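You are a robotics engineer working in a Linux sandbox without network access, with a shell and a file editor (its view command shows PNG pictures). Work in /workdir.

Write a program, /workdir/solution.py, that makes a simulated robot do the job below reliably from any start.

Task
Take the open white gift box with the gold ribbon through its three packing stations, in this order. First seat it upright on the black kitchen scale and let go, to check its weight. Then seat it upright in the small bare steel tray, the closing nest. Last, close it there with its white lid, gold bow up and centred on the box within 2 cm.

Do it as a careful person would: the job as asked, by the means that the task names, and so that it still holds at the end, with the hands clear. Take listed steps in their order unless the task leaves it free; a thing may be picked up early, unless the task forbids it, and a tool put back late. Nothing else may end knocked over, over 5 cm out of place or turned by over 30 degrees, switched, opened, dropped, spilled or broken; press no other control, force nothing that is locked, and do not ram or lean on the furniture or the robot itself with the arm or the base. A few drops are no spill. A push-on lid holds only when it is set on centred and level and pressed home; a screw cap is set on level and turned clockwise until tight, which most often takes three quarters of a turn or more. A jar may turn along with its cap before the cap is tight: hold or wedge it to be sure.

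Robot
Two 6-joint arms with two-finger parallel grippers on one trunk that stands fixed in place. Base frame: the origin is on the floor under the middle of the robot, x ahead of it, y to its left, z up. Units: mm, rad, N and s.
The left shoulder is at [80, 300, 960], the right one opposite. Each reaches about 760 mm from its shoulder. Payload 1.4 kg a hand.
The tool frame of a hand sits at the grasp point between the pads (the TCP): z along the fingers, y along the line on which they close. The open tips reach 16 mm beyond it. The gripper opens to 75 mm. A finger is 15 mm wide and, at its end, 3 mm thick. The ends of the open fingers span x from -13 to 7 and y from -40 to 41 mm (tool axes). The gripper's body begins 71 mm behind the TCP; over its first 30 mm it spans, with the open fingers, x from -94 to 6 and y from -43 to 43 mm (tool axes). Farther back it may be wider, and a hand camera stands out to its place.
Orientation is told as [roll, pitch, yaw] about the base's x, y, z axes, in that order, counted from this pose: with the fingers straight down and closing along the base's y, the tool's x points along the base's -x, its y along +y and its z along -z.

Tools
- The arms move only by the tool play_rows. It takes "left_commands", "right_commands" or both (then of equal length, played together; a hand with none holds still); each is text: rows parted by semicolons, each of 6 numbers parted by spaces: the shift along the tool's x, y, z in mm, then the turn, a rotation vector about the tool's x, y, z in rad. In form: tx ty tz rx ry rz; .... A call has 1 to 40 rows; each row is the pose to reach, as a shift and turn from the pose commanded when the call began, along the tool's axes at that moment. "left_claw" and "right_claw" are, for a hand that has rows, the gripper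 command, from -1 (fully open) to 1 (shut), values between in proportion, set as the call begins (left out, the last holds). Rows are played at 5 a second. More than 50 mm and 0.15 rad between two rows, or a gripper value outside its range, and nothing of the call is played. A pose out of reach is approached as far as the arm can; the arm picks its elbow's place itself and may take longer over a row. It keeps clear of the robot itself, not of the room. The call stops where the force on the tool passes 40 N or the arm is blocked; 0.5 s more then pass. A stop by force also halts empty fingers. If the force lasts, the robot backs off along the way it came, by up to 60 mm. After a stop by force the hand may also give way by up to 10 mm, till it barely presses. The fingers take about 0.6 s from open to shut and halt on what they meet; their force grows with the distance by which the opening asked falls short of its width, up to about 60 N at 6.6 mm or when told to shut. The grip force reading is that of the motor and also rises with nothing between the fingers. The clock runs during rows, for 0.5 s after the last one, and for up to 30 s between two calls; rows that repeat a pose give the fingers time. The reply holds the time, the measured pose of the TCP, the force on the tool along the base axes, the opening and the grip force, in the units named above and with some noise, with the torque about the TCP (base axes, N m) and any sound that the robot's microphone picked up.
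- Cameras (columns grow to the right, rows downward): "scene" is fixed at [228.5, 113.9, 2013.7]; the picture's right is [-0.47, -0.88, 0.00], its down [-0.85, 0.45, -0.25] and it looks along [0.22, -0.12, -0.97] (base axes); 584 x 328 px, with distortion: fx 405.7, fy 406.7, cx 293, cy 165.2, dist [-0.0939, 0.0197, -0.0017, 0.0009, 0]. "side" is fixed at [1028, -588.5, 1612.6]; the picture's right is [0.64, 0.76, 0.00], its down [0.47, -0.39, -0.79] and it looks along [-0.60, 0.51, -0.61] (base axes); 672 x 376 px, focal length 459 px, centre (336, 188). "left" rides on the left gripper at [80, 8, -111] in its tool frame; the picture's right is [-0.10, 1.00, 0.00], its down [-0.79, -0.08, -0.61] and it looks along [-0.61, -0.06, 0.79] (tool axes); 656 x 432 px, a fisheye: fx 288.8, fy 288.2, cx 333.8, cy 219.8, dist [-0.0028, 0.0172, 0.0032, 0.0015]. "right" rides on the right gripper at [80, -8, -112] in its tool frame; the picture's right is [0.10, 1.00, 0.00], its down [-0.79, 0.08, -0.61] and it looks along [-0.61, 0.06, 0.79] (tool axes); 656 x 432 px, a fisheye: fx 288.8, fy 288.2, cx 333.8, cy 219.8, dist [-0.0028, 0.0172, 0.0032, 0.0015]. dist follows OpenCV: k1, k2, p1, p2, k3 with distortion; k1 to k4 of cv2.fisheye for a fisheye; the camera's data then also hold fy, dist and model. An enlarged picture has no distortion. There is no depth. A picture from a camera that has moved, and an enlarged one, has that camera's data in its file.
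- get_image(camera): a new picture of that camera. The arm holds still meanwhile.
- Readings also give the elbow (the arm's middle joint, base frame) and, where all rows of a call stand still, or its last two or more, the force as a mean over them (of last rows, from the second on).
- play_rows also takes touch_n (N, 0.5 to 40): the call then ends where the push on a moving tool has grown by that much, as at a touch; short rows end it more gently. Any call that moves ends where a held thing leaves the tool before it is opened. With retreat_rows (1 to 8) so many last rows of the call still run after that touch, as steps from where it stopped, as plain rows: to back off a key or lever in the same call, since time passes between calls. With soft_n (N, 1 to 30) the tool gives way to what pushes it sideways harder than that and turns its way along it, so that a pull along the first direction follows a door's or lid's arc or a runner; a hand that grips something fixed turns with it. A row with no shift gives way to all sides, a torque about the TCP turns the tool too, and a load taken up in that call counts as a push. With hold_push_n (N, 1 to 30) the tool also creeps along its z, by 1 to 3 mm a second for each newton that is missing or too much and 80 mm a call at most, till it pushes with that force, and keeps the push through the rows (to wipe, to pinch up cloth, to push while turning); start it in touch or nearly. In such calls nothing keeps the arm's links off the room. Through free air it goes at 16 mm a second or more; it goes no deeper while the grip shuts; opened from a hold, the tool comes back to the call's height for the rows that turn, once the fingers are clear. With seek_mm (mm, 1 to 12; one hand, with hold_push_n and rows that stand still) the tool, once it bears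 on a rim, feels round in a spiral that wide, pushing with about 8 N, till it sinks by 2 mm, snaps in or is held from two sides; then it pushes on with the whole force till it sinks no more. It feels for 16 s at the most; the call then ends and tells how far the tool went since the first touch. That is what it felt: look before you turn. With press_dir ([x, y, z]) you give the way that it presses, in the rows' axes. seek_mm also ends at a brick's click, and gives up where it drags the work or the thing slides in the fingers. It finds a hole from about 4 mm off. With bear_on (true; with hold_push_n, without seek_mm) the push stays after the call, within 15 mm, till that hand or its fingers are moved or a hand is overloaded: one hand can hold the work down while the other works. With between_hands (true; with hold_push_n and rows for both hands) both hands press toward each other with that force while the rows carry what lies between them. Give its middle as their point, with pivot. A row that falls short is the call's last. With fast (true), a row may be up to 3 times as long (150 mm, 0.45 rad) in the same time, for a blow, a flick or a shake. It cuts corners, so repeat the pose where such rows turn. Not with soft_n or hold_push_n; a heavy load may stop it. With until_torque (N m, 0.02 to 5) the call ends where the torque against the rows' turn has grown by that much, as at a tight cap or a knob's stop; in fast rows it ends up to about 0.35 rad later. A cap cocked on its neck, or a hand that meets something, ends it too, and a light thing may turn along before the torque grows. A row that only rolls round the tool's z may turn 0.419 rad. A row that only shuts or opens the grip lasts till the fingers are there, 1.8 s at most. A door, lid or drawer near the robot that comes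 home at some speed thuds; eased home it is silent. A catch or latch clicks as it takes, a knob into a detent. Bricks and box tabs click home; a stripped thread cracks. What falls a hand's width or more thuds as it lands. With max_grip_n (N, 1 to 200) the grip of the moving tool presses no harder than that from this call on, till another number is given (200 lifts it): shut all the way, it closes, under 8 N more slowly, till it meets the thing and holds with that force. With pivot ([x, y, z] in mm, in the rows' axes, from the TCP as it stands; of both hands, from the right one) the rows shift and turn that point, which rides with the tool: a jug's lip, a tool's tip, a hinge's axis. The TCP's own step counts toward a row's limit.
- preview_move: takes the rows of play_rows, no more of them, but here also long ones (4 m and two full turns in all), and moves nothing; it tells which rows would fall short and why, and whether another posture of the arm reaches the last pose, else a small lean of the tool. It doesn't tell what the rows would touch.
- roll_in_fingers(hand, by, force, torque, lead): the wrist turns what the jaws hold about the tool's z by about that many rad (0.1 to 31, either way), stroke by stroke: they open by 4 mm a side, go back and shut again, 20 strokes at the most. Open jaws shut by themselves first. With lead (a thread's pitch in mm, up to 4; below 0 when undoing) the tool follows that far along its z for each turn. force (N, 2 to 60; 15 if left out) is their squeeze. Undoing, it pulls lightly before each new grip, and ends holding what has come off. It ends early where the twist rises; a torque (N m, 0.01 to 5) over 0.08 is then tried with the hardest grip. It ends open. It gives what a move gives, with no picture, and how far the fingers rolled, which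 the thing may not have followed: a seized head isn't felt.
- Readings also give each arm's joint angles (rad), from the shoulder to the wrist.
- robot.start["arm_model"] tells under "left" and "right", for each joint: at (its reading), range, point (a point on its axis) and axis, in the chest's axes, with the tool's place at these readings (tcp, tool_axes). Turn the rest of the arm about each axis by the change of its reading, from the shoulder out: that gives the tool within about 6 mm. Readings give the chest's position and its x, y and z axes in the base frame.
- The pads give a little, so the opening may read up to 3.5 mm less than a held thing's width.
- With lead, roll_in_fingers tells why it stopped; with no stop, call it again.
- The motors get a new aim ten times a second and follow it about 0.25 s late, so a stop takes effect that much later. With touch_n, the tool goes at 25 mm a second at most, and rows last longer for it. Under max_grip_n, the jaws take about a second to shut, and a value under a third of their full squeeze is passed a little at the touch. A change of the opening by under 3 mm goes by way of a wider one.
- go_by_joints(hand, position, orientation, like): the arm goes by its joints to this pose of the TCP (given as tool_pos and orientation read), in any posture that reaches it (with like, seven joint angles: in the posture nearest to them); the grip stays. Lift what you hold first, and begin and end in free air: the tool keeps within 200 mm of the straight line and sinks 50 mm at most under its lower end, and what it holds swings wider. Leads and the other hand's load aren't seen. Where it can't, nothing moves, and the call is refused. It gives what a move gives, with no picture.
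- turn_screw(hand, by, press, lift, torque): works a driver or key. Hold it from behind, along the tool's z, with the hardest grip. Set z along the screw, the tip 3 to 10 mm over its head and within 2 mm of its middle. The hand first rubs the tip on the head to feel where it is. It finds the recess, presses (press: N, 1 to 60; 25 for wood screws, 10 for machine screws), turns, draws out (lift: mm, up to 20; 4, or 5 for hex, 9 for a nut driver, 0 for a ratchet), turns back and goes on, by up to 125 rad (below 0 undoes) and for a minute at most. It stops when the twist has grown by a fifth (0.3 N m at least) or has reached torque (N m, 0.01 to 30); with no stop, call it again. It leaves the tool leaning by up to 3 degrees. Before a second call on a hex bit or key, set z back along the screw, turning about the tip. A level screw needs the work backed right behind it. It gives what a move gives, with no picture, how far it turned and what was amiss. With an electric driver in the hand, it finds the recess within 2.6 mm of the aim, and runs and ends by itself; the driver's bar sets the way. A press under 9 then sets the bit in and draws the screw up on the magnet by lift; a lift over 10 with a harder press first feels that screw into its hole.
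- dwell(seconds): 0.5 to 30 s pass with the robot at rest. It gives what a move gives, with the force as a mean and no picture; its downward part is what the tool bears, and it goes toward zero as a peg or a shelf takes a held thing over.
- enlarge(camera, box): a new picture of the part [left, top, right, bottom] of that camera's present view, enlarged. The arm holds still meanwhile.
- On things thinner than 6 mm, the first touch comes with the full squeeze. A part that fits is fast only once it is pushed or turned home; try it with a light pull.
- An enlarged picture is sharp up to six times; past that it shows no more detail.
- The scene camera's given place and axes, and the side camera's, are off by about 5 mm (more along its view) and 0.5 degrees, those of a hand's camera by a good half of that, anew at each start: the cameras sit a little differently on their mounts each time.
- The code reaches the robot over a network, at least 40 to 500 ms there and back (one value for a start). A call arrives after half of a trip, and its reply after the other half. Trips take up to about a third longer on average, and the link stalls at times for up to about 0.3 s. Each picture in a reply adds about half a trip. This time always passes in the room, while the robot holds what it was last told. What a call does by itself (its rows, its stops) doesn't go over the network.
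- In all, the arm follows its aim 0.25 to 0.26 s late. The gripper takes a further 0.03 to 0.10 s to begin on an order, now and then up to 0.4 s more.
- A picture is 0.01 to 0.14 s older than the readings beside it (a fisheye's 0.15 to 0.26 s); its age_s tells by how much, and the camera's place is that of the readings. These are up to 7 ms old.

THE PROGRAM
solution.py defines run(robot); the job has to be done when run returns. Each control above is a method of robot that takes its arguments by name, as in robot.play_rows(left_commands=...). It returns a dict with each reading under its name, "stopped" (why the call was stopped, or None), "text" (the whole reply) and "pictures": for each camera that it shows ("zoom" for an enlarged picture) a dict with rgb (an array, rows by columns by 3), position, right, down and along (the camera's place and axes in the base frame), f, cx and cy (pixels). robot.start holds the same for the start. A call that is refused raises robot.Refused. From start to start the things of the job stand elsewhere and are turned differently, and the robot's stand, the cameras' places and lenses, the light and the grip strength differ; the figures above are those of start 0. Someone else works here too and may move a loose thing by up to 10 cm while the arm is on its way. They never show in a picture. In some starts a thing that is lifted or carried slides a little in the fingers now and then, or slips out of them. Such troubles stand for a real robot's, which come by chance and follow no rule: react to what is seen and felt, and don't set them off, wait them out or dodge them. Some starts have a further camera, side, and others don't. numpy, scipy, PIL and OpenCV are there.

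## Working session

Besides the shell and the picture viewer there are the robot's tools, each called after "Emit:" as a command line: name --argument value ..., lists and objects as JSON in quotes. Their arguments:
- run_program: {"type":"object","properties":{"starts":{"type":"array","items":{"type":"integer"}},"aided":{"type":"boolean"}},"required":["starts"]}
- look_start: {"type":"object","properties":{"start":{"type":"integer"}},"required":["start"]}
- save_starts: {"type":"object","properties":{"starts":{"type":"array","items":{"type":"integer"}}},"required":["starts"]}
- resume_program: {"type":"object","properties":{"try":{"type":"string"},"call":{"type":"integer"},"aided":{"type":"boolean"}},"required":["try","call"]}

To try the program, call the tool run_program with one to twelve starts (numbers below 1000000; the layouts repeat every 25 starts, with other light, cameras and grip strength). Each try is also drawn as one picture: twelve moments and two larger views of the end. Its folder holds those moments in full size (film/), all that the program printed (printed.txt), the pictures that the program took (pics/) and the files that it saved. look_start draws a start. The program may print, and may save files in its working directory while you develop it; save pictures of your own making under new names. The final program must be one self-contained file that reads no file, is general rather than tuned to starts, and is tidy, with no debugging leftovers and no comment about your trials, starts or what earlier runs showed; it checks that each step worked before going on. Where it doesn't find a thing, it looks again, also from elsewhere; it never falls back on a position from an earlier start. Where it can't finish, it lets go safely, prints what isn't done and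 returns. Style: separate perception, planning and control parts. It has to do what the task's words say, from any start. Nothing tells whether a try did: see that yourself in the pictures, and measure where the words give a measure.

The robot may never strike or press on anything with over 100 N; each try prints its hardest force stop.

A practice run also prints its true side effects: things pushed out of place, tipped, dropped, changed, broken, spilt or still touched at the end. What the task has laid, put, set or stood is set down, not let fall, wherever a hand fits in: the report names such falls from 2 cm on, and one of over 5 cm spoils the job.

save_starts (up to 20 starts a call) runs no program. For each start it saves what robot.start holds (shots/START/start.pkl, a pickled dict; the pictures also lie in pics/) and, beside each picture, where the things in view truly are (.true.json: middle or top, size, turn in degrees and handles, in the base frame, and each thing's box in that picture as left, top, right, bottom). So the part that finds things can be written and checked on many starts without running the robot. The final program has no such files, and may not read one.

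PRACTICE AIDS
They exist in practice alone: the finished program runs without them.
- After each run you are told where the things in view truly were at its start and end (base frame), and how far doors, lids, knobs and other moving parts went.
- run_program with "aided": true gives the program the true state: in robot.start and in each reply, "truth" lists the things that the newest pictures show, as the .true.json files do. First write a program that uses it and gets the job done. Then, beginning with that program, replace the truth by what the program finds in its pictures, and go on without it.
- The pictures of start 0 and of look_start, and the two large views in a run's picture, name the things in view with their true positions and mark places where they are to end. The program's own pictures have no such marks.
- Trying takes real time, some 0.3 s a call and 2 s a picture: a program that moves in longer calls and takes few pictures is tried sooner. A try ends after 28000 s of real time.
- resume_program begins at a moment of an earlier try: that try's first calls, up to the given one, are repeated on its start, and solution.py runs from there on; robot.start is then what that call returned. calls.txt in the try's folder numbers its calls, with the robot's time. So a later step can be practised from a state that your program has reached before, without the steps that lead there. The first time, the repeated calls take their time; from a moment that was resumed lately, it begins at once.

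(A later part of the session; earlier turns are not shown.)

```bash
cd /workdir; cat src/a_head.py src/b_percept.py src/c_find.py
```

```text
"""Pack a gift box: weigh it on the scale, seat it in the steel tray, close it with its lid.

Parts: geometry, perception (models of the things fitted to picture edges), planning (grasps
and look-outs that the arms reach), control (closed-loop arm moves) and the job itself.
Units are mm, rad and N; a pose is a 4 x 4 matrix in the base frame.
"""
from collections import namedtuple

import cv2
import numpy as np
from scipy.spatial.transform import Rotation

DEG = np.pi / 180
UP = np.array([0.0, 0.0, 1.0])

# The bench and the things on it. A thing's origin is the middle of its foot.
BENCH_Z = 910.0
BENCH_AREA = ((330.0, 800.0), (-680.0, 680.0))
BOX_HALF, BOX_FOOT_HALF, BOX_HEIGHT, BOX_WALL = 65.2, 64.5, 97.0, 2.6
LID_HALF, LID_SKIRT, LID_CORNER, RIBBON_HALF = 69.5, 27.4, 6.0, 9.0
BOW_TURN, BOW_TOP = 7 * DEG, 52.0
LID_OVERLAP = 26.0
TRAY_HALF, TRAY_RIM, TRAY_FLOOR = (99.7, 69.8), 10.5, 4.0
SCALE_HALF, SCALE_TOP, SCALE_ROUNDING, PAN_AHEAD = (109.8, 84.8), 18.0, 3.0, 18.0


# ================================================================ geometry

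def pose(rotation=np.eye(3), position=(0, 0, 0)):
    result = np.eye(4)
    result[:3, :3], result[:3, 3] = rotation, position
    return result


def turn(vector):
    return Rotation.from_rotvec(vector).as_matrix()


def turn_vector(rotation):
    return Rotation.from_matrix(rotation).as_rotvec()


def inverse(frame):
    return pose(frame[:3, :3].T, -frame[:3, :3].T @ frame[:3, 3])


def carry_points(frame, points):
    return np.asarray(points, float) @ frame[:3, :3].T + frame[:3, 3]


def upright(x, y, z, yaw):
    return pose(turn(UP * yaw), (x, y, z))


def shifted(frame, shift):
    return pose(frame[:3, :3], frame[:3, 3] + shift)


def nudged(frame, step):
    """The frame shifted by step[:3] and turned about its own origin by step[3:] (base axes)."""
    return pose(turn(step[3:]) @ frame[:3, :3], frame[:3, 3] + step[:3])


def difference(goal, frame):
    """The step that nudges frame to goal."""
    return np.r_[goal[:3, 3] - frame[:3, 3], turn_vector(goal[:3, :3] @ frame[:3, :3].T)]


def yaw_of(frame):
    return np.arctan2(frame[1, 0], frame[0, 0])


def tilt_of(frame):
    return np.arccos(np.clip(frame[2, 2], -1, 1))


def wrap(angle, period=2 * np.pi):
    return (angle + period / 2) % period - period / 2


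def unit(vectors):
    return vectors / np.maximum(np.linalg.norm(vectors, axis=-1, keepdims=True), 1e-9)


# ================================================================ perception: pictures

def camera_pose(picture):
    axes = np.column_stack([picture['right'], picture['down'], picture['along']])
    return pose(Rotation.from_matrix(axes).as_matrix(), picture['position'])


class Body:
    """A camera or a thing whose pose is estimated; doubt is the spread of the guess per axis."""

    def __init__(self, guess, shift=0.0, turning=0.0, edges=None):
        self.edges = edges
        self.expect(guess, shift, turning)

    def expect(self, guess, shift=0.0, turning=0.0):
        self.pose, self.guess = guess.copy(), guess.copy()
        self.doubt = np.r_[np.broadcast_to(shift, 3), np.broadcast_to(turning, 3)].astype(float)
        self.spread = self.doubt.copy()

    def fix(self):
        self.expect(self.pose)


class View:
    """A picture with its lens; camera is the Body that says where it was taken from."""

    def __init__(self, picture, camera):
        self.camera = camera
        self.rgb = cv2.GaussianBlur(np.asarray(picture['rgb'], np.float32), (0, 0), 0.7)
        self.size = np.array(self.rgb.shape[1::-1])
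        self.focal = np.array([picture['f'], picture.get('fy', picture['f'])])
        self.centre = np.array([picture['cx'], picture['cy']]) - 0.5
        self.model, self.dist = picture.get('model'), picture.get('dist')

    def project(self, points):
        """Pixels of base-frame points; far outside the picture for points it cannot see."""
        local = carry_points(inverse(self.camera.pose), points)
        aside = np.maximum(np.hypot(local[..., 0], local[..., 1]), 1e-9)
        angle = np.arctan2(aside, local[..., 2])
        if self.model == 'fisheye':
            radius = angle * (1 + sum(k * angle ** (2 * i + 2) for i, k in enumerate(self.dist)))
            flat = local[..., :2] * (radius / aside)[..., None]
            seen = angle < 64 * DEG
        else:
            flat = local[..., :2] / np.maximum(local[..., 2:], 1e-3)
            seen = angle < (58 if self.model == 'radial' else 80) * DEG
            if self.model == 'radial':
                k1, k2, p1, p2, k3 = self.dist
                x, y = flat[..., 0], flat[..., 1]
                r2 = x * x + y * y
                gain = 1 + r2 * (k1 + r2 * (k2 + r2 * k3))
                flat = np.stack([x * gain + 2 * p1 * x * y + p2 * (r2 + 2 * x * x),
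                                 y * gain + p1 * (r2 + 2 * y * y) + 2 * p2 * x * y], axis=-1)
        return np.where(seen[..., None], flat * self.focal + self.centre, -1e4)

    def shows(self, pixels, margin=2):
        return np.all((pixels >= margin) & (pixels <= self.size - 1 - margin), axis=-1)

    def sample(self, pixels):
        """Colours at a two-dimensional array of pixels."""
        return cv2.remap(self.rgb, pixels.astype(np.float32), None, cv2.INTER_LINEAR,
                         borderMode=cv2.BORDER_REPLICATE)


def ramp(value, zero, one):
    return np.clip((value - zero) / (one - zero), 0, 1)


def warmth(rgb):
    """About 0 for white, grey and black, 0.9 for the wood and more for gold."""
    return np.log((rgb[..., 0] + 12) / (rgb[..., 2] + 12))


def goldness(rgb):
    red, green, blue = np.moveaxis(rgb + 12, -1, 0)
    return ramp(np.log(green / blue) - 1.3 * np.log(red / green), 0.2, 0.45)


# ================================================================ perception: shapes

# A straight edge in its thing's frame; inside is a point on the side that has the named look.
Edge = namedtuple('Edge', 'start end inside look')
SIDES = [np.array(d, float) for d in ((1, 0, 0), (0, 1, 0), (-1, 0, 0), (0, -1, 0))]


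def side_edge(out, distance, half_length, height, inside, look):
    middle, along = out * distance + UP * height, np.cross(UP, out) * half_length
    return Edge(middle - along, middle + along, np.asarray(inside, float), look)


def box_edges(eye):
    """The box's outline and the inner edge of its near rim, as seen from eye."""
    middle = UP * BOX_HEIGHT / 2
    facing = [eye @ out > BOX_HALF for out in SIDES]
    edges = []
    for k, out in enumerate(SIDES):
        reach = BOX_HALF - 4
        if facing[k]:
            edges.append(side_edge(out, BOX_FOOT_HALF, reach, 0, middle, 'white'))
        if eye[2] < BOX_HEIGHT:
            if facing[k]:
                edges.append(side_edge(out, BOX_HALF, reach, BOX_HEIGHT, middle, 'white'))
        elif facing[k]:
            edges.append(side_edge(out, BOX_HALF - BOX_WALL, reach, BOX_HEIGHT,
                                   out * 2 * BOX_HALF + UP * BOX_HEIGHT, 'rim'))
        else:
            edges.append(side_edge(out, BOX_HALF, reach, BOX_HEIGHT, middle, 'white'))
        if facing[k] != facing[(k + 1) % 4]:
            corner = out + SIDES[(k + 1) % 4]
            edges.append(Edge(corner * BOX_FOOT_HALF + UP * 4,
                              corner * BOX_HALF + UP * (BOX_HEIGHT - 4), middle, 'white'))
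    return edges


def lid_edges(eye):
    """The lid's outline and the borders of the flat ribbon, which runs along its y."""
    middle = UP * LID_SKIRT / 2
    facing = [eye @ out > LID_HALF for out in SIDES]
    edges = []
    for k, out in enumerate(SIDES):
        reach = LID_HALF - LID_CORNER - 1
        if facing[k]:
            edges.append(side_edge(out, LID_HALF, reach, 0, middle, 'white'))
        if facing[k] == (eye[2] < LID_SKIRT):
            edges.append(side_edge(out, LID_HALF - 0.3, reach, LID_SKIRT - 0.3, middle, 'white'))
        if facing[k] != facing[(k + 1) % 4]:
            hub = (out + SIDES[(k + 1) % 4]) * (LID_HALF - LID_CORNER)
            across = unit(np.cross(UP, eye - hub))
            foot = hub + across * LID_CORNER * np.sign(across @ hub)
            edges.append(Edge(foot + UP * 2, foot + UP * (LID_SKIRT - 3), middle, 'white'))
    for y in (-1, 1):
        for x in (-RIBBON_HALF, RIBBON_HALF):
            top = LID_SKIRT + 0.5
            if eye[2] > top + 10:
                edges.append(Edge(np.array([x, y * 28, top]), np.array([x, y * 66, top]),
                                  np.array([0, y * 47, top]), 'gold'))
            if eye[1] * y > LID_HALF + 20:
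                face = y * (LID_HALF + 0.5)
                edges.append(Edge(np.array([x, face, 2]), np.array([x, face, LID_SKIRT - 3]),
                                  np.array([0, face, LID_SKIRT / 2]), 'gold'))
    return edges


def tray_edges(eye):
    return [side_edge(out, TRAY_HALF[k % 2], TRAY_HALF[1 - k % 2] - 12, TRAY_RIM, UP * TRAY_RIM, 'steel')
            for k, out in enumerate(SIDES)]


def scale_edges(eye):
    """The outline of the scale's rounded rim, but not where the dark underside shows below it."""
    edges = []
    for k, out in enumerate(SIDES):
        hub, hub_z = SCALE_HALF[k % 2] - SCALE_ROUNDING, SCALE_TOP - SCALE_ROUNDING
        slant = np.arctan2(eye @ out - hub, eye[2] - hub_z)
        if slant < 42 * DEG:
            edges.append(side_edge(out, hub + SCALE_ROUNDING * np.cos(slant), SCALE_HALF[1 - k % 2] - 18,
                                   hub_z - SCALE_ROUNDING * np.sin(slant), UP * hub_z, 'dark'))
    return edges


# ================================================================ perception: fitting edges

# Points of an edge, the pixels where it was found (weight 0: not found), and which of the
# points lie white on white, where an edge may well not show.
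Match = namedtuple('Match', 'view thing points pixels normals weights blank')


def paleness(rgb):
    return ramp(warmth(rgb), 0.55, 0.35) * ramp(rgb[..., 1], 50, 80)


def edge_strength(profiles, look):
    """How much each place on colour profiles (inside first) looks like an edge of that kind."""
    def at(step):
        return profiles[:, 3 + step:profiles.shape[1] - 3 + step]

    def fall(measure):
        return measure(at(-1)) - measure(at(1))

    inner, outer = at(-3), at(3)
    blue_fall = fall(lambda rgb: rgb[..., 2])
    if look == 'white':
        return np.maximum(blue_fall, -0.5 * blue_fall * ramp(warmth(outer), 0.45, 0.3)) * paleness(inner)
    if look == 'rim':
        return np.maximum(blue_fall, 0) * paleness(inner)
    if look == 'gold':
        return np.maximum(-blue_fall, 0) * goldness(inner) * ramp(warmth(outer), 0.55, 0.35)
    if look == 'dark':
        return np.maximum(-fall(lambda rgb: rgb[..., 0]), 0) * ramp(warmth(inner), 0.6, 0.4)
    return np.maximum(-fall(lambda rgb: rgb[..., 0] - rgb[..., 2]), 0) \
        * ramp(warmth(outer) - warmth(inner), 0.05, 0.25)


def best_line(strength, reach):
    """Offsets along the straight line that gathers most edge strength, sample by sample."""
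    count, width = strength.shape
    share = np.linspace(-0.5, 0.5, count)
    slants = np.arange(-reach, reach + 1)[:, None] * min(1.0, count / 12)
    lines = np.arange(width)[None, :, None] + (slants * share)[:, None, :]
    padded = np.pad(np.sqrt(strength), ((0, 0), (reach, reach)))
    score = padded[np.arange(count), np.rint(lines).astype(int) + reach].sum(axis=2)
    score *= 1 - 0.3 * ((np.arange(width) - reach) / reach) ** 2
    score *= 1 - 0.2 * (slants / reach) ** 2
    return lines[np.unravel_index(score.argmax(), score.shape)]


def match_edge(view, thing, edge, reach_mm, hidden):
    """Where the picture shows the edge, within reach_mm of where it is expected."""
    count = int(np.clip(np.linalg.norm(edge.end - edge.start) / 4, 6, 32))
    points = edge.start + np.linspace(0, 1, count)[:, None] * (edge.end - edge.start)
    placed = carry_points(thing.pose, points)
    pixels = view.project(placed)
    tangents = unit(view.project(placed + unit(placed[-1] - placed[0])) - pixels)
    normals = tangents[:, ::-1] * (1, -1)
    inward = unit(carry_points(thing.pose, edge.inside) - placed)
    normals *= -np.sign(np.sum((view.project(placed + inward) - pixels) * normals))
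    usable = view.shows(pixels, 4)
    if hidden is not None:
        usable &= ~hidden(view, thing, placed)
    if usable.sum() < 4 or np.ptp(pixels[usable], axis=0).max() < 6:
        return None
    scale = view.focal[0] / np.linalg.norm(placed - view.camera.pose[:3, 3], axis=1).mean()
    reach = int(np.clip(np.ceil(reach_mm * scale), 3, 70))
    lanes = pixels[:, None] + np.arange(-reach - 3, reach + 4)[:, None] * normals[:, None]
    profiles = np.mean([view.sample(lanes + k * tangents[:, None]) for k in (-2, -1, 0, 1, 2)], 0)
    strength = edge_strength(profiles, edge.look) * view.shows(lanes[:, 3:-3]) * usable[:, None]
    line = best_line(strength, reach)
    rows = np.arange(count)
    peak = np.argmax(strength * (np.abs(np.arange(2 * reach + 1) - line[:, None]) < 1.8), axis=1)
    peak = np.clip(peak, 1, 2 * reach - 1)
    before, top, after = (strength[rows, peak + k] for k in (-1, 0, 1))
    found = (top > 7) & (top >= before) & (top >= after) & (np.abs(peak - line) < 1.8)
    offset = peak - reach + 0.5 * (after - before) / np.maximum(2 * top - before - after, 1e-3)
    noise = np.hypot(0.5, 0.25 * scale)
    weights = found * ramp(top, 0, 25) * (found.sum() >= 4) / (noise ** 2 * 4)
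    seen = pixels + (offset * found)[:, None] * normals
    blank = paleness(profiles[:, [reach, reach + 6]]).min(axis=1) > 0.5
    return Match(view, thing, *(column[usable] for column in (points, seen, normals, weights, blank)))


def match_thing(view, thing, reach_mm, hidden=None):
    eye = carry_points(inverse(thing.pose), view.camera.pose[:3, 3])
    matches = (match_edge(view, thing, edge, reach_mm, hidden) for edge in thing.edges(eye))
    return [match for match in matches if match is not None]


def misfit(match):
    """Pixel errors of a match, their change per mm that a point moves, and the points."""
    placed = carry_points(match.thing.pose, match.points)
    pixels = match.view.project(placed + np.vstack([np.zeros(3), 0.1 * np.eye(3)])[:, None])
    across = np.sum((pixels - match.pixels) * match.normals, axis=2)
    return across[0], (across[1:] - across[0]).T / 0.1, placed


def adjust(matches, tolerance_mm):
    """One robust least-squares step on all the doubtful cameras and things of the matches."""
    bodies = list({id(b): b for m in matches for b in (m.view.camera, m.thing)
                   if b.doubt.any()}.values())
    if not bodies:
        return
    doubt = np.maximum(np.concatenate([b.doubt for b in bodies]), 1e-7)
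    normal = np.diag(doubt ** -2.0)
    pull = np.concatenate([difference(b.guess, b.pose) for b in bodies]) / doubt ** 2
    for match in matches:
        error, slope, placed = misfit(match)
        limit = np.maximum(tolerance_mm * np.linalg.norm(slope, axis=1), 0.7)
        weights = match.weights / (1 + (error / limit) ** 2) ** 2
        jacobian = np.zeros((len(error), len(doubt)))
        for k, body in enumerate(bodies):
            sign = (body is match.thing) - (body is match.view.camera)
            jacobian[:, 6 * k:6 * k + 6] = sign * np.c_[
                slope, np.cross(placed - body.pose[:3, 3], slope)]
        normal += jacobian.T @ (jacobian * weights[:, None])
        pull -= jacobian.T @ (weights * error)
    covariance = np.linalg.inv(normal * np.outer(doubt, doubt)) * np.outer(doubt, doubt)
    steps, spreads = (covariance @ pull).reshape(-1, 6), np.sqrt(np.diag(covariance)).reshape(-1, 6)
    for body, step, spread in zip(bodies, steps, spreads):
        body.pose, body.spread = nudged(body.pose, step), spread


def fit(pairs, reach_mm, hidden=None):
    """Fit (view, thing) pairs, coarse to fine. Gives each pair's share of confirmed outline."""
    reaches = [reach_mm]
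    while reaches[-1] > 2:
        reaches.append(max(reaches[-1] * 0.55, 2))
    for reach in reaches + [2]:
        groups = [match_thing(view, thing, reach, hidden) for view, thing in pairs]
        for tolerance in (1.0, 0.6, 0.35):
            adjust([match for group in groups for match in group], tolerance * reach)
    return [support(group) for group in groups]


def support(matches):
    confirmed = total = 0
    for match in matches:
        error, slope, _ = misfit(match)
        near = (np.abs(error) < np.maximum(1.2 * np.linalg.norm(slope, axis=1), 1.0)) & (match.weights > 0)
        confirmed += near.sum()
        total += len(near) - 0.5 * np.sum(match.blank & ~near)
    return confirmed / max(total, 40)

# ================================================================ perception: finding things

# half and height give the top outline; period is the turn after which the outline repeats.
Kind = namedtuple('Kind', 'edges half height period')
KINDS = {
    'box': Kind(box_edges, (BOX_HALF - 1, BOX_HALF - 1), BOX_HEIGHT, 90 * DEG),
    'lid': Kind(lid_edges, (LID_HALF, LID_HALF), LID_SKIRT, 90 * DEG),
    'tray': Kind(tray_edges, (TRAY_HALF[0] - 2, TRAY_HALF[1] - 2), TRAY_RIM, 180 * DEG),
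    'scale': Kind(scale_edges, SCALE_HALF, SCALE_TOP, 180 * DEG),
}
MAP_STEP = 3.0


def plan_view(view, z):
    """The picture redrawn on the level plane z over the bench: colours and the cells' places."""
    (x0, x1), (y0, y1) = BENCH_AREA
    x, y = np.meshgrid(np.arange(x0 - 60, x1 + 60, MAP_STEP), np.arange(y0 - 60, y1 + 60, MAP_STEP))
    places = np.dstack([x, y, np.full_like(x, z)])
    pixels = view.project(places)
    return view.sample(pixels), places, view.shows(pixels)


def surface_looks(rgb, shown):
    """Maps of how well each cell suits the top of each kind, judged against the bench's wood."""
    wood = np.median(rgb[shown & (warmth(rgb) > 0.45)], axis=0)
    neutral = ramp(warmth(rgb) / warmth(wood), 0.65, 0.4) * shown
    level = rgb[..., 0] / wood[0]
    gold = goldness(rgb) * shown
    return {'box': neutral * ramp(level, 0.3, 0.45) * ramp(level, 1.3, 1.1) - 5 * gold,
            'lid': neutral * ramp(level, 0.6, 0.85) + gold,
            'tray': neutral * ramp(level, 0.45, 0.7) - 5 * gold,
            'scale': neutral * (0.3 + 0.7 * ramp(level, 0.75, 0.5)),
            'gold': gold}


def gather(image, mask):
    """The image's mean under the mask, with the mask centred on each cell in turn."""
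    return cv2.filter2D(image.astype(np.float32), -1, (mask / mask.sum()).astype(np.float32))


def candidates(view, name, floor_z=BENCH_Z, count=3):
    """The likeliest upright poses of a thing in an overview, with scores from 0 to 1."""
    kind = KINDS[name]
    rgb, places, shown = plan_view(view, floor_z + kind.height)
    looks = surface_looks(rgb, shown)
    slope_y, slope_x = np.gradient(rgb[..., 0 if name == 'scale' else 2])
    dx, dy = np.meshgrid(*[np.arange(-47, 48) * MAP_STEP] * 2)
    best, best_yaw = np.zeros(shown.shape), np.zeros(shown.shape)
    for yaw in np.arange(0, kind.period, 4 * DEG):
        axes = turn(UP * yaw)[:2, :2].T
        local = [ax * dx + ay * dy for ax, ay in axes]
        sides = []
        for k, (ax, ay) in enumerate(axes):
            edge = ramp(np.abs(ax * slope_x + ay * slope_y) - np.abs(ay * slope_x - ax * slope_y), 2, 9)
            span = np.abs(local[1 - k]) < kind.half[1 - k] - 8
            sides += [gather(edge, span & (np.abs(local[k] - sign * kind.half[k]) < 3))
                      for sign in (-1, 1)]
        top = (np.abs(local[0]) < kind.half[0] - 6) & (np.abs(local[1]) < kind.half[1] - 6)
        score = (0.7 * np.mean(sides, axis=0) + 0.3 * np.min(sides, axis=0)) \
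            * np.clip(gather(looks[name], top), 0, 1)
        best_yaw[score > best] = yaw
        best = np.maximum(best, score)
    if name == 'lid':
        best *= 0.2 + 0.8 * ramp(gather(looks['gold'], np.hypot(dx, dy) < 30), 0.0, 0.15)
    for axis, (low, high) in enumerate(BENCH_AREA):
        best *= (places[..., axis] > low) & (places[..., axis] < high)
    found = []
    for _ in range(count):
        cell = np.unravel_index(best.argmax(), best.shape)
        found.append((best[cell], upright(*places[cell][:2], floor_z, best_yaw[cell])))
        best *= np.linalg.norm(places - places[cell], axis=2) > 40
    return found


def patch(view, frame, centre, half):
    """Colours on a small level rectangle of a thing."""
    x, y = np.meshgrid(np.linspace(-1, 1, 9) * half[0], np.linspace(-1, 1, 9) * half[1])
    return view.sample(view.project(carry_points(frame, np.dstack([x, y, 0 * x]) + centre)))


def settle_symmetry(view, name, frame):
    """Turn a pose so that the lid's ribbon runs along y, and the scale's display lies at -x."""
    def ribbon(option):
        return sum(goldness(patch(view, option, (0, y, LID_SKIRT), (5, 6))).mean() for y in (-60, 60))

    def display(option):
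        return patch(view, option, (-82, 0, SCALE_TOP), (9, 25))[..., 1].mean() \
            - patch(view, option, (-55, 0, SCALE_TOP), (9, 25))[..., 1].mean()

    mark = {'lid': ribbon, 'scale': display}.get(name)
    if mark is None:
        return frame
    return max(frame, frame @ upright(0, 0, 0, KINDS[name].period), key=mark)


def has_its_look(view, name, frame):
    """Whether the middle of the thing is gold for the lid, and neither gold nor wood otherwise."""
    colours = patch(view, frame, UP * KINDS[name].height, (25, 25))
    if name == 'lid':
        return goldness(colours).mean() > 0.15
    return np.median(warmth(colours)) < 0.5
```

```bash
cd /workdir; cat src/d_solids.py src/e_world.py
```

```text
# ================================================================ geometry: solids

# A cuboid between the corners low and high of its frame.
Solid = namedtuple('Solid', 'frame low high')
THING_SOLIDS = {
    'box': [((-BOX_HALF, -BOX_HALF, 0), (BOX_HALF, BOX_HALF, BOX_HEIGHT))],
    'lid': [((-LID_HALF, -LID_HALF, 0), (LID_HALF, LID_HALF, LID_SKIRT)),
            ((-47, -14, LID_SKIRT), (47, 14, BOW_TOP))],
    'tray': [((-TRAY_HALF[0], y - 1, 0), (TRAY_HALF[0], y + 1, TRAY_RIM)) for y in (-69, 69)]
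            + [((x - 1, -TRAY_HALF[1], 0), (x + 1, TRAY_HALF[1], TRAY_RIM)) for x in (-99, 99)],
    'scale': [((-SCALE_HALF[0], -SCALE_HALF[1], 0), (*SCALE_HALF, SCALE_TOP))],
}
BENCH_SOLID = Solid(pose(), np.array([BENCH_AREA[0][0], -1500, 0]), np.array([1500, 1500, BENCH_Z]))


def thing_solids(name, frame):
    return [Solid(frame, np.array(low), np.array(high)) for low, high in THING_SOLIDS[name]]


def finger_solids(tool, opening):
    solids = []
    for back, thickness, low_z, high_z in ((-15, 7, -12, 16), (-45, 15, -42, -12), (-94, 28, -78, -42)):
        for side in (-1, 1):
            near, far = sorted((side * opening / 2, side * (opening / 2 + thickness)))
            solids.append(Solid(tool, np.array([back, near, low_z]), np.array([7, far, high_z])))
    return solids


def hand_solids(tool):
    """The gripper's body, its motor, and the hand camera with its stalk."""
    return [Solid(tool, np.array(low), np.array(high)) for low, high in (
        ((-94, -50, -101), (6, 50, -71)), ((-76, -33, -175), (-11, 33, -101)),
        ((62, -26, -142), (104, 26, -108)), ((-11, -14, -150), (62, 14, -120)))]


def link_solid(start, end, radius):
    along = unit(end - start)
    across = unit(np.cross(along, (0.1, 1.0, 0.0)))
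    frame = pose(np.column_stack([along, across, np.cross(along, across)]), start)
    length = np.linalg.norm(end - start)
    return Solid(frame, np.full(3, -radius), np.array([length + radius, radius, radius]))


def clearance(solids, others):
    """Roughly the smallest gap between two sets of solids."""
    grid = np.stack(np.meshgrid(*[np.linspace(0, 1, 4)] * 3), axis=-1).reshape(-1, 3)
    points = np.vstack([carry_points(s.frame, s.low + grid * (s.high - s.low)) for s in solids])
    gap = np.inf
    for other in others:
        local = carry_points(inverse(other.frame), points)
        gap = min(gap, np.linalg.norm(local - np.clip(local, other.low, other.high), axis=1).min())
    return gap


def behind(solids, eye, points, margin):
    """Which of the points the solids hide from eye."""
    hidden = np.zeros(len(points), bool)
    for solid in solids:
        origin = carry_points(inverse(solid.frame), eye)
        rays = (points - eye) @ solid.frame[:3, :3] + 1e-9
        crossings = np.stack([(solid.low - margin - origin) / rays,
                              (solid.high + margin - origin) / rays])
        enter, leave = crossings.min(axis=0).max(axis=1), crossings.max(axis=0).min(axis=1)
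        hidden |= (enter < leave) & (enter > 0) & (enter < 1)
    return hidden



# ================================================================ perception: the bench

class Trouble(Exception):
    """A step did not work out."""


# What each portable thing may stand on, and how far its foot then is above that one's foot.
SUPPORTS = {
    'box': {'scale': SCALE_TOP, 'tray': TRAY_FLOOR},
    'lid': {'box': BOX_HEIGHT - LID_OVERLAP, 'scale': SCALE_TOP, 'tray': TRAY_FLOOR},
}
LEVEL = 1.8 * DEG


def flat(shift, turning):
    """The doubt of a thing that stands level."""
    return (shift, shift, 0), (0, 0, turning)


def leanings(name, frame):
    """Guesses for a thing that is not level: one side propped up, or all of it."""
    top = frame @ pose(position=UP * KINDS[name].height)
    yield shifted(frame, UP * {'box': TRAY_RIM - TRAY_FLOOR, 'lid': LID_OVERLAP}[name])
    for angle in (4 * DEG, 11 * DEG):
        for axis in SIDES:
            yield top @ pose(turn(axis * angle), UP * BOX_HALF * angle) \
                @ pose(position=-UP * KINDS[name].height)


class World:
    """Where the things are, in the frame that the scene camera gives to the bench."""

    def __init__(self, robot, arms):
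        self.robot, self.arms = robot, arms
        self.scene = Body(camera_pose(robot.start['pictures']['scene']))
        self.things, self.close_ups, self.homes = {}, {}, {}
        self.calibrated = False

    def __getitem__(self, name):
        return self.things[name]

    def solids(self, but=()):
        return [solid for name, thing in self.things.items() if name not in but
                for solid in thing_solids(name, thing.pose)]

    def hidden(self, view, thing, points):
        """Which of a thing's points lie behind another thing, the bow or an arm."""
        eye = view.camera.pose[:3, 3]
        own = [name for name, kind in KINDS.items() if kind.edges is thing.edges]
        things = self.solids(but=own + ['scale'])
        if own == ['lid']:
            things += thing_solids('lid', thing.pose)[1:]
        arms = [solid for arm in self.arms.values() for solid in arm.solids]
        return behind(things, eye, points, 1.5) | behind(arms, eye, points, 5)

    def fit(self, pairs, reach_mm):
        return fit(pairs, reach_mm, self.hidden)

    # ---- pictures

    def camera(self, name):
        """The named camera, where it is believed to be now."""
        if name in self.arms:
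            return Body(self.arms[name].tool @ self.arms[name].mount)
        return self.scene if name == 'scene' else Body(camera_pose(self.robot.start['pictures'][name]))

    def picture(self, name):
        return View(self.robot.get_image(camera=name)['pictures'][name], self.camera(name))

    def enlarged(self, name, solids, border):
        """A sharp picture of the place that the solids take up, or None if it is out of view."""
        lens = View(self.robot.start['pictures'][name], self.camera(name))
        corners = np.stack(np.meshgrid(*[(0, 1)] * 3), axis=-1).reshape(-1, 3)
        pixels = lens.project(np.vstack([
            carry_points(s.frame, s.low - border + corners * (s.high - s.low + 2 * border))
            for s in solids]))
        pixels = np.clip(pixels[pixels[:, 0] > -1e3], 0, lens.size)
        if len(pixels) == 0 or np.ptp(pixels, axis=0).min() < 15:
            return None
        box = [round(float(v), 1) for v in (*pixels.min(axis=0), *pixels.max(axis=0))]
        return View(self.robot.enlarge(camera=name, box=box)['pictures']['zoom'], lens.camera)

    # ---- things at rest

    def base_under(self, name, position):
        """What the thing would stand on there; None for the bench."""
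        for base in SUPPORTS.get(name, {}):
            if base in self.things:
                local = carry_points(inverse(self[base].pose), position)
                if np.all(np.abs(local[:2]) < KINDS[base].half):
                    return base
        return None

    def floor_under(self, name, position):
        base = self.base_under(name, position)
        return BENCH_Z if base is None else self[base].pose[2, 3] + SUPPORTS[name][base]

    def stood(self, name, frame):
        """The pose set level on what lies under it."""
        return upright(*frame[:2, 3], self.floor_under(name, frame[:3, 3]), yaw_of(frame))

    def place(self, view, name, guess, reach_mm, lean):
        """Fit a thing near guess, level or free to lean. Gives its share of outline and its pose."""
        height_doubt = 5 * lean if self.calibrated else 15
        thing = Body(guess, (reach_mm, reach_mm, height_doubt), np.array([8 * lean, 8 * lean, 5]) * DEG,
                     KINDS[name].edges)
        self.fit([(view, thing)], reach_mm)
        thing.expect(settle_symmetry(view, name, thing.pose), thing.doubt[:3], thing.doubt[3:])
        return self.fit([(view, thing)], 2)[0] * has_its_look(view, name, thing.pose), thing.pose

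    def confirm(self, name, guess, reach_mm):
        """Look closely from above for a thing at rest near guess. Tells whether it is there."""
        level = self.stood(name, guess)
        view = self.enlarged('scene', thing_solids(name, level), reach_mm)
        if view is None:
            return False
        share, frame = self.place(view, name, level, reach_mm, lean=False)
        if share < 0.85 and name in SUPPORTS and self.calibrated:
            leaning = max((self.place(view, name, option, 10, lean=True)
                           for option in leanings(name, frame if share > 0.4 else level)),
                          key=lambda outcome: outcome[0])
            if leaning[0] > max(share + 0.1, 0.7):
                share, frame = leaning
        if share < 0.6:
            return False
        self.things[name], self.close_ups[name] = Body(frame, edges=KINDS[name].edges), view
        if tilt_of(frame) < LEVEL and self.base_under(name, frame[:3, 3]) in (None, 'scale'):
            self.homes[name] = self.stood(name, frame)
        return True

    def search(self, name, view):
        """Search all the bench in the view for a thing. Tells whether it was found."""
        floors = [BENCH_Z] + [self[base].pose[2, 3] + rise for base, rise in
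                              SUPPORTS.get(name, {}).items() if base in self.things and rise > 10]
        options = [(score, guess) for floor in floors for score, guess in candidates(view, name, floor)
                   if score > 0.1 and abs(self.floor_under(name, guess[:3, 3]) - floor) < 20]
        options.sort(key=lambda option: -option[0])
        reach_mm = 12 if view.camera is self.scene else 28
        return any(self.confirm(name, guess, reach_mm) for _, guess in options[:4])

    def look_for(self, name):
        """Bring a thing's pose up to date from above. Tells whether it was seen."""
        if name in self.things and self.confirm(name, self[name].pose, 10):
            return True
        return self.search(name, self.picture('scene'))

    def calibrate(self):
        """Work out from the things' known sizes how the scene camera stands to the bench."""
        self.scene.expect(self.scene.pose, (3, 3, 12), 0.5 * DEG)
        for name, thing in self.things.items():
            thing.expect(self.stood(name, thing.pose), *flat(30, 3 * DEG))
        self.fit([(self.close_ups[name], thing) for name, thing in self.things.items()], 10)
        for body in (self.scene, *self.things.values()):
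            body.fix()
        self.calibrated = True

    # ---- hand cameras

    def locate_camera(self, pairs, shift, turning, looseness=0):
        """Fit the first pair's camera, and its thing if loose, trying several turns of the camera.

        Gives that pair's share of outline, the last pair's, and the poses of camera and thing."""
        view, thing = pairs[0]
        camera, camera_guess, thing_guess = view.camera, view.camera.pose, thing.pose
        best, best_merit = (0, 0, camera_guess, thing_guess), 0
        for pitch, yaw in [(0, 0)] + [(a, b) for a in (-1, 0, 1) for b in (-1, 0, 1) if a or b]:
            camera.expect(camera_guess, shift, turning)
            camera.pose = camera_guess @ pose(turn(np.array([pitch, yaw, 0]) * 1.25 * turning))
            thing.expect(thing_guess, looseness, looseness * DEG)
            shares = self.fit(pairs, min(2.5 * shift, 25))
            likely = np.all(np.abs(difference(camera.pose, camera_guess)) < 2.6 * camera.doubt)
            if likely and shares[0] + sum(shares) > best_merit:
                best, best_merit = (shares[0], shares[-1], camera.pose, thing.pose), shares[0] + sum(shares)
                debug_shares(shares, looseness)
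            if best[0] > 0.78:
                break
        camera.expect(camera_guess)
        thing.expect(thing_guess)
        return best

    def sight(self, arm, name, shift, turning, landmarks=False):
        """Learn the arm's true pose, doubtful by shift and turning, from its view of a thing at rest.

        The other things can serve as landmarks, and then it may also turn out that the thing leans.
        Tells whether the thing was seen where it should be."""
        view, thing = self.picture(arm.side), self[name]
        pairs = [(view, thing)] + [(view, t) for t in self.things.values() if landmarks and t is not thing]
        share, _, camera, _ = self.locate_camera(pairs, shift, turning)
        leans = tilt_of(thing.pose) > LEVEL
        if landmarks and name in SUPPORTS and (leans or share < 0.72):
            loose_share, from_above, loose_camera, frame = self.locate_camera(
                pairs + [(self.close_ups[name], thing)], shift, turning, looseness=8)
            if loose_share > max(share + 0.12 * (not leans), 0.6) and from_above > 0.6:
                share, camera = loose_share, loose_camera
                thing.expect(frame)
        if share > 0.6:
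            arm.learn(camera @ inverse(arm.mount))
        return share > 0.6

    def track(self, name, guess, base, watcher, reach_mm):
        """Fit a thing, free in all axes, and the base it is meant for, from above and from the side.

        Tells for each of the two whether it was seen."""
        thing, under = self[name], self[base]
        solids = thing_solids(name, guess) + thing_solids(base, under.pose)
        views = [self.enlarged(camera, solids, reach_mm / 2) for camera in ('scene', watcher.side)]
        if None in views:
            return False, False
        camera = views[1].camera
        camera_guess, under_guess = camera.pose, under.pose
        outcomes = []
        for sunk, reach, slid in ((0, reach_mm, 0.7), (12, 14, 0.7), (0, 30, 0.7), (0, 25, 10)):
            camera.expect(camera_guess, 0.5, 0.1 * DEG)
            thing.expect(shifted(guess, -UP * sunk), reach, min(reach, 14) * 0.6 * DEG)
            under.expect(under_guess, *flat(slid, slid * 0.5 * DEG))
            shares = self.fit([(view, body) for body in (thing, under) for view in views], reach)
            outcomes.append((sum(shares) - 0.05 * len(outcomes), shares, thing.pose, under.pose, camera.pose))
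            if min(shares[:2]) > 0.65 and max(shares[2:]) > 0.7:
                break
        _, shares, thing_pose, under_pose, camera_found = max(outcomes, key=lambda outcome: outcome[0])
        debug_shares(shares, len(outcomes))
        seen = shares[0] > 0.3 and shares[1] > 0.5, max(shares[2:]) > 0.58
        thing.expect(thing_pose if seen[0] else guess)
        under.expect(under_pose if seen[1] else under_guess)
        if all(seen):
            watcher.learn(camera_found @ inverse(watcher.mount))
        return seen
```

```bash
cd /workdir; cat src/f_plan.py src/g_control.py
```

```text
# ================================================================ planning

FINGERS_DOWN = np.diag([-1.0, 1.0, -1.0])
JOINTS = [0, 1, 3, 4, 5, 6]
STRETCHED_ELBOW = 0.3
BOX_GRIP_DEPTH = 30.0
HOOK_LEAN, HOOK_SLOPE, HOOK_PUSH = 4 * DEG, 0.5, 2.0


def tool_pose(position, heading, tilt):
    """Fingers tilted forward from straight down, toward heading, closing level."""
    return pose(turn(UP * heading) @ turn((0, -tilt, 0)) @ FINGERS_DOWN, position)


def backed(tool, distance, rise=0.0):
    return shifted(tool, -tool[:3, 2] * distance + UP * rise)


def between(start, end, count):
    step = difference(end, start)
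    return [nudged(start, step * share) for share in np.linspace(0, 1, count + 1)[1:]]


class Chain:
    """The kinematics of one arm, for many poses at once."""

    def __init__(self, start, side):
        model = start['arm_model'][side]
        chest = pose(np.array(start['chest axes']).T, start['chest position'])
        self.zero = np.array(model['at'])[JOINTS]
        self.limits = np.array(model['range'])[JOINTS]
        self.limits[2, 0] = STRETCHED_ELBOW
        self.points = carry_points(chest, np.array(model['point'])[JOINTS])
        self.axes = unit(np.array(model['axis'])[JOINTS] @ chest[:3, :3].T)
        axes = Rotation.from_matrix(np.array(model['tool_axes']).T).as_matrix()
        self.tool = chest @ pose(axes, model['tcp'])
        self.span = np.linalg.norm(np.diff(self.points[1:4], axis=0), axis=1).sum() - 3

    def bearing(self, positions):
        away = np.asarray(positions) - self.points[0]
        return np.arctan2(away[..., 1], away[..., 0])

    def forward(self, angles):
        """Tool poses, and each joint's place and axis, for rows of joint angles."""
        frames, places, axes = np.tile(np.eye(4), (len(angles), 1, 1)), [], []
        for point, axis, change in zip(self.points, self.axes, (angles - self.zero).T):
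            places.append(frames[:, :3, :3] @ point + frames[:, :3, 3])
            axes.append(frames[:, :3, :3] @ axis)
            joint = np.tile(np.eye(4), (len(angles), 1, 1))
            joint[:, :3, :3] = turn(change[:, None] * axis)
            joint[:, :3, 3] = point - joint[:, :3, :3] @ point
            frames = frames @ joint
        return frames @ self.tool, np.stack(places, axis=1), np.stack(axes, axis=1)

    def solve(self, goals):
        """Joint angles for tool poses, and each one's margin (below 0: out of reach).

        The margin is the least of the angles left to the joints' limits and the dm left to stretch."""
        goals = np.asarray(goals)
        angles = np.tile([0, 0.3, 1.5, 0.8, np.pi / 2, 0], (len(goals), 1))
        angles[:, 0] = self.bearing(goals[:, :3, 3]) * self.axes[0, 2]
        for _ in range(25):
            tools, places, axes = self.forward(angles)
            twist = turn_vector(goals[:, :3, :3] @ tools[:, :3, :3].transpose(0, 2, 1))
            error = np.c_[goals[:, :3, 3] - tools[:, :3, 3], 200 * twist]
            slopes = np.dstack([np.cross(axes, tools[:, None, :3, 3] - places), 200 * axes])
            steps = np.linalg.solve(slopes @ slopes.transpose(0, 2, 1) + 50 * np.eye(6),
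                                    slopes @ error[..., None])[..., 0]
            angles += steps * 0.4 / np.maximum(np.abs(steps).max(axis=1, keepdims=True), 0.4)
            angles = np.clip(angles, self.limits[:, 0] - 0.15, self.limits[:, 1] + 0.15)
        margins = np.minimum(angles - self.limits[:, 0], self.limits[:, 1] - angles).min(axis=1)
        margins = np.minimum(margins, (self.span - np.linalg.norm(places[:, 3] - places[:, 1], axis=1)) / 100)
        miss = np.linalg.norm(error, axis=1)
        return angles, np.where(miss < 1, margins, -0.2 - miss / 200)

    def margins(self, routes):
        """The tightest margin along each of several equally long lists of tool poses."""
        return self.solve(np.concatenate(routes))[1].reshape(len(routes), -1).min(axis=1)

    def toward(self, tool, shift):
        """The tool shifted by as much of shift as the arm can reach."""
        options = [shifted(tool, shift * share) for share in np.linspace(0, 1, 7)]
        return options[max(np.flatnonzero(self.solve(options)[1] > 0), default=0)]

    def link_solids(self, angles):
        places = self.forward(np.array([angles]))[1][0]
        return [link_solid(places[a], places[b], radius)
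                for a, b, radius in ((1, 2, 40), (2, 3, 38), (3, 4, 38), (4, 5, 34))]

    def raised(self, tool, z):
        """The tool at least at height z, tilted forward as far as the arm needs to get there."""
        high = shifted(tool, UP * max(z - tool[2, 3], 0))
        across = turn(UP * self.bearing(tool[:3, 3]))[:, 1]
        options = [nudged(high, np.r_[0, 0, 0, -across * tilt * DEG]) for tilt in range(0, 41, 5)]
        return options[np.argmax(np.minimum(self.solve(options)[1], 0.12))]

    def rest_pose(self):
        """Drawn in and turned outward, clear of the bench and of the view from above."""
        heading = np.sign(self.points[0, 1]) * 35 * DEG
        position = self.points[0] + 210 * turn(UP * heading)[:, 0]
        return tool_pose((*position[:2], BENCH_Z + 180), heading, 25 * DEG)

    def search_poses(self):
        """Raised poses whose camera looks over this arm's side of the bench and over its middle."""
        headings = np.sign(self.points[0, 1]) * np.array([15, -35]) * DEG
        return [tool_pose((*(self.points[0] + 290 * turn(UP * heading)[:, 0])[:2], BENCH_Z + 250),
                          heading, 35 * DEG) for heading in headings]


# A way to move a thing: the side that does it, the tool's pose in the thing's frame, the turn that
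# the closing fingers give the thing, its goal, the corner that goes down first, and the height at
# which its foot travels.
Plan = namedtuple('Plan', 'side grasp skew goal corner lift_z margin merit')


def box_grasps():
    """Pinches on the middle of a wall, the fingers leaning along it and clear of the next wall."""
    for tilt in np.arange(35, 61, 5) * DEG:
        depth = min(BOX_GRIP_DEPTH, BOX_HALF / np.tan(tilt) - 7 / np.sin(tilt) - 10)
        for out in SIDES:
            spot = out * (BOX_HALF - BOX_WALL / 2) + UP * (BOX_HEIGHT - depth)
            for heading in np.arctan2(out[1], out[0]) + np.array([-90, 90]) * DEG:
                yield tool_pose(spot, heading, tilt)


def bow_grasps():
    """Pinches across the bow's knot, with the fingertips just clear of the lid."""
    for tilt in np.arange(25, 56, 5) * DEG:
        tips_below = 16 * np.cos(tilt) + 7 * np.sin(tilt)
        for heading in (BOW_TURN, BOW_TURN + np.pi):
            spot = UP * (LID_SKIRT + 2 + tips_below) - turn(UP * heading)[:, 0] * 5
            yield tool_pose(spot, heading, tilt)


def quarter_turns(frame):
    return [frame @ upright(0, 0, 0, k * 90 * DEG) for k in range(4)]


def lifted(frame, z):
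    return upright(*frame[:2, 3], z, yaw_of(frame))


def travel_height(name, start, goal, lowest, obstacles):
    """The least height for the thing's foot, from lowest up, that clears the things on its way."""
    for z in lowest + np.arange(0, 150, 15):
        way = between(lifted(start, z), lifted(goal, z), 6)
        if clearance([s for frame in way for s in thing_solids(name, frame)], obstacles) > 20:
            break
    return z


def leading_corner(name, seat, shoulder):
    """The lid goes down with the corner nearest to the shoulder first; the box goes down level."""
    return np.sign(carry_points(inverse(seat), shoulder)) * (1, 1, 0) * (name == 'lid')


def over_seat(seat, corner, height):
    """A thing's pose on its way down, at a height above its seat.

    The leading corner dips outside the box's rim and drifts inward, so that the two sides of the
    skirt next to it catch the box and centre it. Once all four sides overlap, the lid levels out."""
    caught = LID_OVERLAP - 2
    share = ramp(height, 6, caught)
    drift = HOOK_SLOPE * (max(height, caught) - LID_OVERLAP) - HOOK_PUSH
    return seat @ pose(turn(np.cross(UP, corner) * HOOK_LEAN * share), corner * drift * share + UP * height)


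def plan_transfer(side, chain, name, place, skew, goals, lift_z, obstacles):
    """The arm's best plan to reach a thing at its place and take it to one of the goals, or None."""
    def faces_away(tool):
        heading = np.arctan2(tool[1, 2], tool[0, 2])
        return abs(wrap(heading - chain.bearing(tool[:3, 3]))) < 85 * DEG and abs(heading) < 105 * DEG

    start, ways, routes = place @ skew, [], []
    for grasp in box_grasps() if name == 'box' else bow_grasps():
        for goal in goals:
            if faces_away(start @ grasp) and faces_away(goal @ grasp):
                corner = leading_corner(name, goal, chain.points[0])
                passed = (start, lifted(start, lift_z), over_seat(goal, corner, lift_z - goal[2, 3]),
                          shifted(goal, UP * 20), goal)
                ways.append((grasp, skew, goal, corner, lift_z))
                routes.append([frame @ grasp for frame in passed]
                              + [backed(end @ grasp, 70) for end in (start, goal)])
    options = []
    for way, route, margin in zip(ways, routes, chain.margins(routes) if routes else []):
        tilt, swing = np.arccos(-way[0][2, 2]), np.linalg.norm(difference(way[2], start)[3:])
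        merit = min(margin, 0.42) - 0.5 * abs(tilt - 43 * DEG) - 0.03 * swing
        if margin > 0:
            options.append((Plan(side, *way, margin, merit), route))
    for plan, route in sorted(options, key=lambda option: -option[0].merit):
        if clearance([s for tool in route for s in hand_solids(tool)], obstacles + [BENCH_SOLID]) > 12:
            return plan
    return None


def plan_moves(chains, name, start, goals, lift_z, obstacles):
    """Plans for a transfer, best first. A bow that lies across the arm is gripped askew."""
    plans = []
    for skew in (0,) if name == 'box' else (0, 12, -12, 22, -22, 32, -32):
        for side, chain in chains.items():
            plan = plan_transfer(side, chain, name, start, upright(0, 0, 0, skew * DEG), goals,
                                 lift_z, obstacles)
            if plan is not None:
                plans.append((round(max(0.15 - plan.margin, 0) * 25), abs(skew), -plan.merit, len(plans), plan))
    return [ranked[-1] for ranked in sorted(plans)]


def plan_lookout(chain, mount, spot, busy, obstacles, scene_eye):
    """A tool pose whose camera sees the spot from the side, out of the busy arm's way."""
    ring = np.array([spot + 95 * turn(UP * a)[:, 0] + UP * z
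                     for a in np.arange(12) * 30 * DEG for z in (-50, 50)])
    options = []
    for bearing in np.arange(-180, 180, 12) * DEG:
        for distance in (300, 340, 390, 440, 500, 560):
            eye = spot - turn(UP * bearing)[:, 0] * distance
            eye[2] = BENCH_Z + 205
            for glance in (-20 * DEG, 0, 20 * DEG):
                tool = tool_pose((0, 0, 0), bearing + glance, 48 * DEG)
                tool[:3, 3] = eye - tool[:3, :3] @ mount[:3, 3]
                if tool[0, 3] < spot[0] + 20 and eye[0] > 200:
                    options.append((tool, eye, distance / 500 + abs(glance) / 4))
    best, best_cost = None, np.inf
    for (tool, eye, cost), angles, margin in zip(options, *chain.solve([o[0] for o in options])):
        cost += max(0.3 - margin, 0)
        if margin < 0.1 or cost > best_cost:
            continue
        solids = hand_solids(tool) + finger_solids(tool, 75) + chain.link_solids(angles)
        cost += behind(busy, eye, ring, 5).mean() + 2 * behind(solids, scene_eye, ring, 10).mean()
        if cost < best_cost and clearance(solids, obstacles) > 40:
            gap = clearance(solids, busy)
            cost += max(110 - gap, 0) / 200
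            if gap > 55 and cost < best_cost:
                best, best_cost = tool, cost
    return best


# ================================================================ control

OPEN, SHUT = -1.0, 1.0
MOST_ROWS, MOST_SHORTFALL = 40, 35.0
WIND_UP = np.array([0.016, 0.0, 0.02, 0.02, 0.035, 0.025])


class Arm:
    """One arm. Its readings are corrected by what the cameras last showed of its true pose."""

    def __init__(self, robot, side):
        self.robot, self.side = robot, side
        self.chain = Chain(robot.start, side)
        self.shift, self.twist = np.zeros(3), np.eye(3)
        self.claw = OPEN
        self.read(robot.start)
        self.command = self.reading
        self.mount = inverse(self.reading) @ camera_pose(robot.start['pictures'][side])

    def read(self, reply):
        angles = Rotation.from_euler('xyz', reply[f'{self.side}_orientation'])
        self.reading = pose(angles.as_matrix() @ FINGERS_DOWN, reply[f'{self.side}_tool_pos'])
        self.angles = np.array(reply[f'{self.side}_joint angles'])[JOINTS]
        self.opening = reply[f'{self.side}_width']
        self.solids = self.find_solids()

    def corrected(self, reading):
        return pose(reading[:3, :3] @ self.twist, reading[:3, 3] + self.shift)

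    def as_read(self, tool):
        return pose(tool[:3, :3] @ self.twist.T, tool[:3, 3] - self.shift)

    @property
    def tool(self):
        return self.corrected(self.reading)

    def learn(self, tool):
        """Take tool as the true pose that goes with the present reading."""
        self.shift = tool[:3, 3] - self.reading[:3, 3]
        self.twist = self.reading[:3, :3].T @ tool[:3, :3]
        self.solids = self.find_solids()

    def find_solids(self):
        return hand_solids(self.tool) + finger_solids(self.tool, self.opening) \
            + [s._replace(frame=shifted(s.frame, self.shift))
               for s in self.chain.link_solids(self.angles)]

    def play(self, commands, **options):
        """Command the poses, one row each. Tells whether the arm could reach them all."""
        for first in range(0, len(commands), MOST_ROWS):
            batch = commands[first:first + MOST_ROWS]
            steps = [inverse(self.command) @ command for command in batch]
            rows = ';'.join(' '.join(f'{v:.4f}' for v in (*step[:3, 3], *turn_vector(step[:3, :3])))
                            for step in steps)
            try:
                reply = self.robot.play_rows(**{f'{self.side}_commands': rows,
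                                                f'{self.side}_claw': self.claw}, **options)
            except self.robot.Refused as refusal:
                raise Trouble(f'a move of the {self.side} arm was refused: {refusal}') from None
            self.read(reply)
            short = 'out of reach' in reply['text']
            self.command = self.reading if short or reply['stopped'] else batch[-1]
            debug_play(self)
            if reply['stopped']:
                raise Trouble(f'the {self.side} arm was stopped: {reply["stopped"]}')
            if short:
                if np.linalg.norm(difference(commands[-1], self.reading)[:3]) > MOST_SHORTFALL:
                    raise Trouble(f'the {self.side} arm cannot reach its goal')
                return False
        return True

    def glide(self, commands, speed):
        """Command straight lines through the poses, at speed (mm/s) with soft starts and stops."""
        rows, start = [], self.command
        for end in commands:
            step = difference(end, start)
            length = max(np.linalg.norm(step[:3]), 260 * np.linalg.norm(step[3:]))
            count = int(np.ceil(length * 5 / speed + 0.01))
            share = np.linspace(0, 1, count + 1)[1:]
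            rows += [nudged(start, step * s) for s in share - 0.04 * np.sin(2 * np.pi * share)]
            start = end
        return self.play(rows)

    def move(self, *tools, speed=90):
        self.glide([self.as_read(tool) for tool in tools], speed)

    def follow(self, tools):
        """Pass through the tool poses, one row each, keeping whatever lag the joints have."""
        lag = difference(self.command, self.reading)
        self.play([nudged(self.as_read(tool), lag) for tool in tools])

    def rise(self, distance):
        """Go straight up until the reading has risen by the distance."""
        goal_z = self.reading[2, 3] + distance
        for _ in range(3):
            left = goal_z - self.reading[2, 3]
            if left > 4:
                self.glide([self.chain.toward(self.command, UP * (left + 6))], 60)

    def hoist(self, *tools, speed):
        """Move, aiming higher by as much as the arm hangs below its command now."""
        sag = max(self.command[2, 3] - self.reading[2, 3], 0)
        self.glide([self.chain.toward(self.as_read(tool), UP * sag) for tool in tools], speed)

    def settle(self, tool):
        """Work against the joints' friction until the reading is close to the tool pose."""
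        goal = self.as_read(tool)
        for _ in range(6):
            step = difference(goal, self.reading)
            command = nudged(self.command, step)
            close = np.abs(step[:3]).max() < 1.5 and np.linalg.norm(step[3:]) < 1 * DEG
            if close or np.linalg.norm(difference(command, goal)[:3]) > 24:
                break
            self.glide([command], 40)

    def relax(self):
        """Stop pressing: command the pose that the arm has."""
        self.glide([self.reading], 30)

    def grip(self, claw, rows, **options):
        self.claw = claw
        self.play([self.command] * rows, **options)

    def rest(self):
        """Rise clear of the things, then draw in; by the joints if the straight way fails."""
        goal = self.chain.rest_pose()
        if np.linalg.norm(difference(goal, self.reading)[:3]) < 20:
            return
        try:
            if self.reading[2, 3] < goal[2, 3] - 10:
                self.glide([self.chain.raised(self.reading, goal[2, 3])], 120)
            self.glide([goal], 150)
        except Trouble:
            if self.reading[2, 3] < BENCH_Z + 110:
                raise
            self.swing(goal)

    def swing(self, goal):
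        orientation = Rotation.from_matrix(goal[:3, :3] @ FINGERS_DOWN).as_euler('xyz')
        try:
            self.read(self.robot.go_by_joints(hand=self.side, position=goal[:3, 3].tolist(),
                                              orientation=orientation.tolist()))
        except self.robot.Refused as refusal:
            raise Trouble(f'the {self.side} arm cannot draw in: {refusal}') from None
        self.command = self.reading


class Easing:
    """Moves of an arm down a line onto much the same pose, each from the same side in every joint.

    Friction then leaves much the same lag each time, so the mean lag so far is allowed for."""

    def __init__(self, arm, line):
        self.arm, self.line, self.sides, self.lags = arm, line, None, []

    def go(self, tool):
        arm, chain = self.arm, self.arm.chain
        lag = np.mean(self.lags[-4:], axis=0) if self.lags else np.r_[-UP * 8, 0, 0, 0]
        command = nudged(arm.as_read(tool), -lag)
        high = chain.toward(command, self.line * 26)
        low_angles, high_angles = chain.solve([command, high])[0]
        travel = high_angles - low_angles
        if self.sides is None:
            self.sides = np.where(travel > 0.002, 1, -1)
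        extra = self.sides * np.maximum(WIND_UP - np.abs(travel), 0)
        plain, wound = chain.forward(np.array([high_angles, high_angles + extra]))[0]
        if arm.glide([wound @ inverse(plain) @ high, command], 45):
            self.lags.append(difference(arm.reading, command))
        else:
            arm.glide([command], 45)
```

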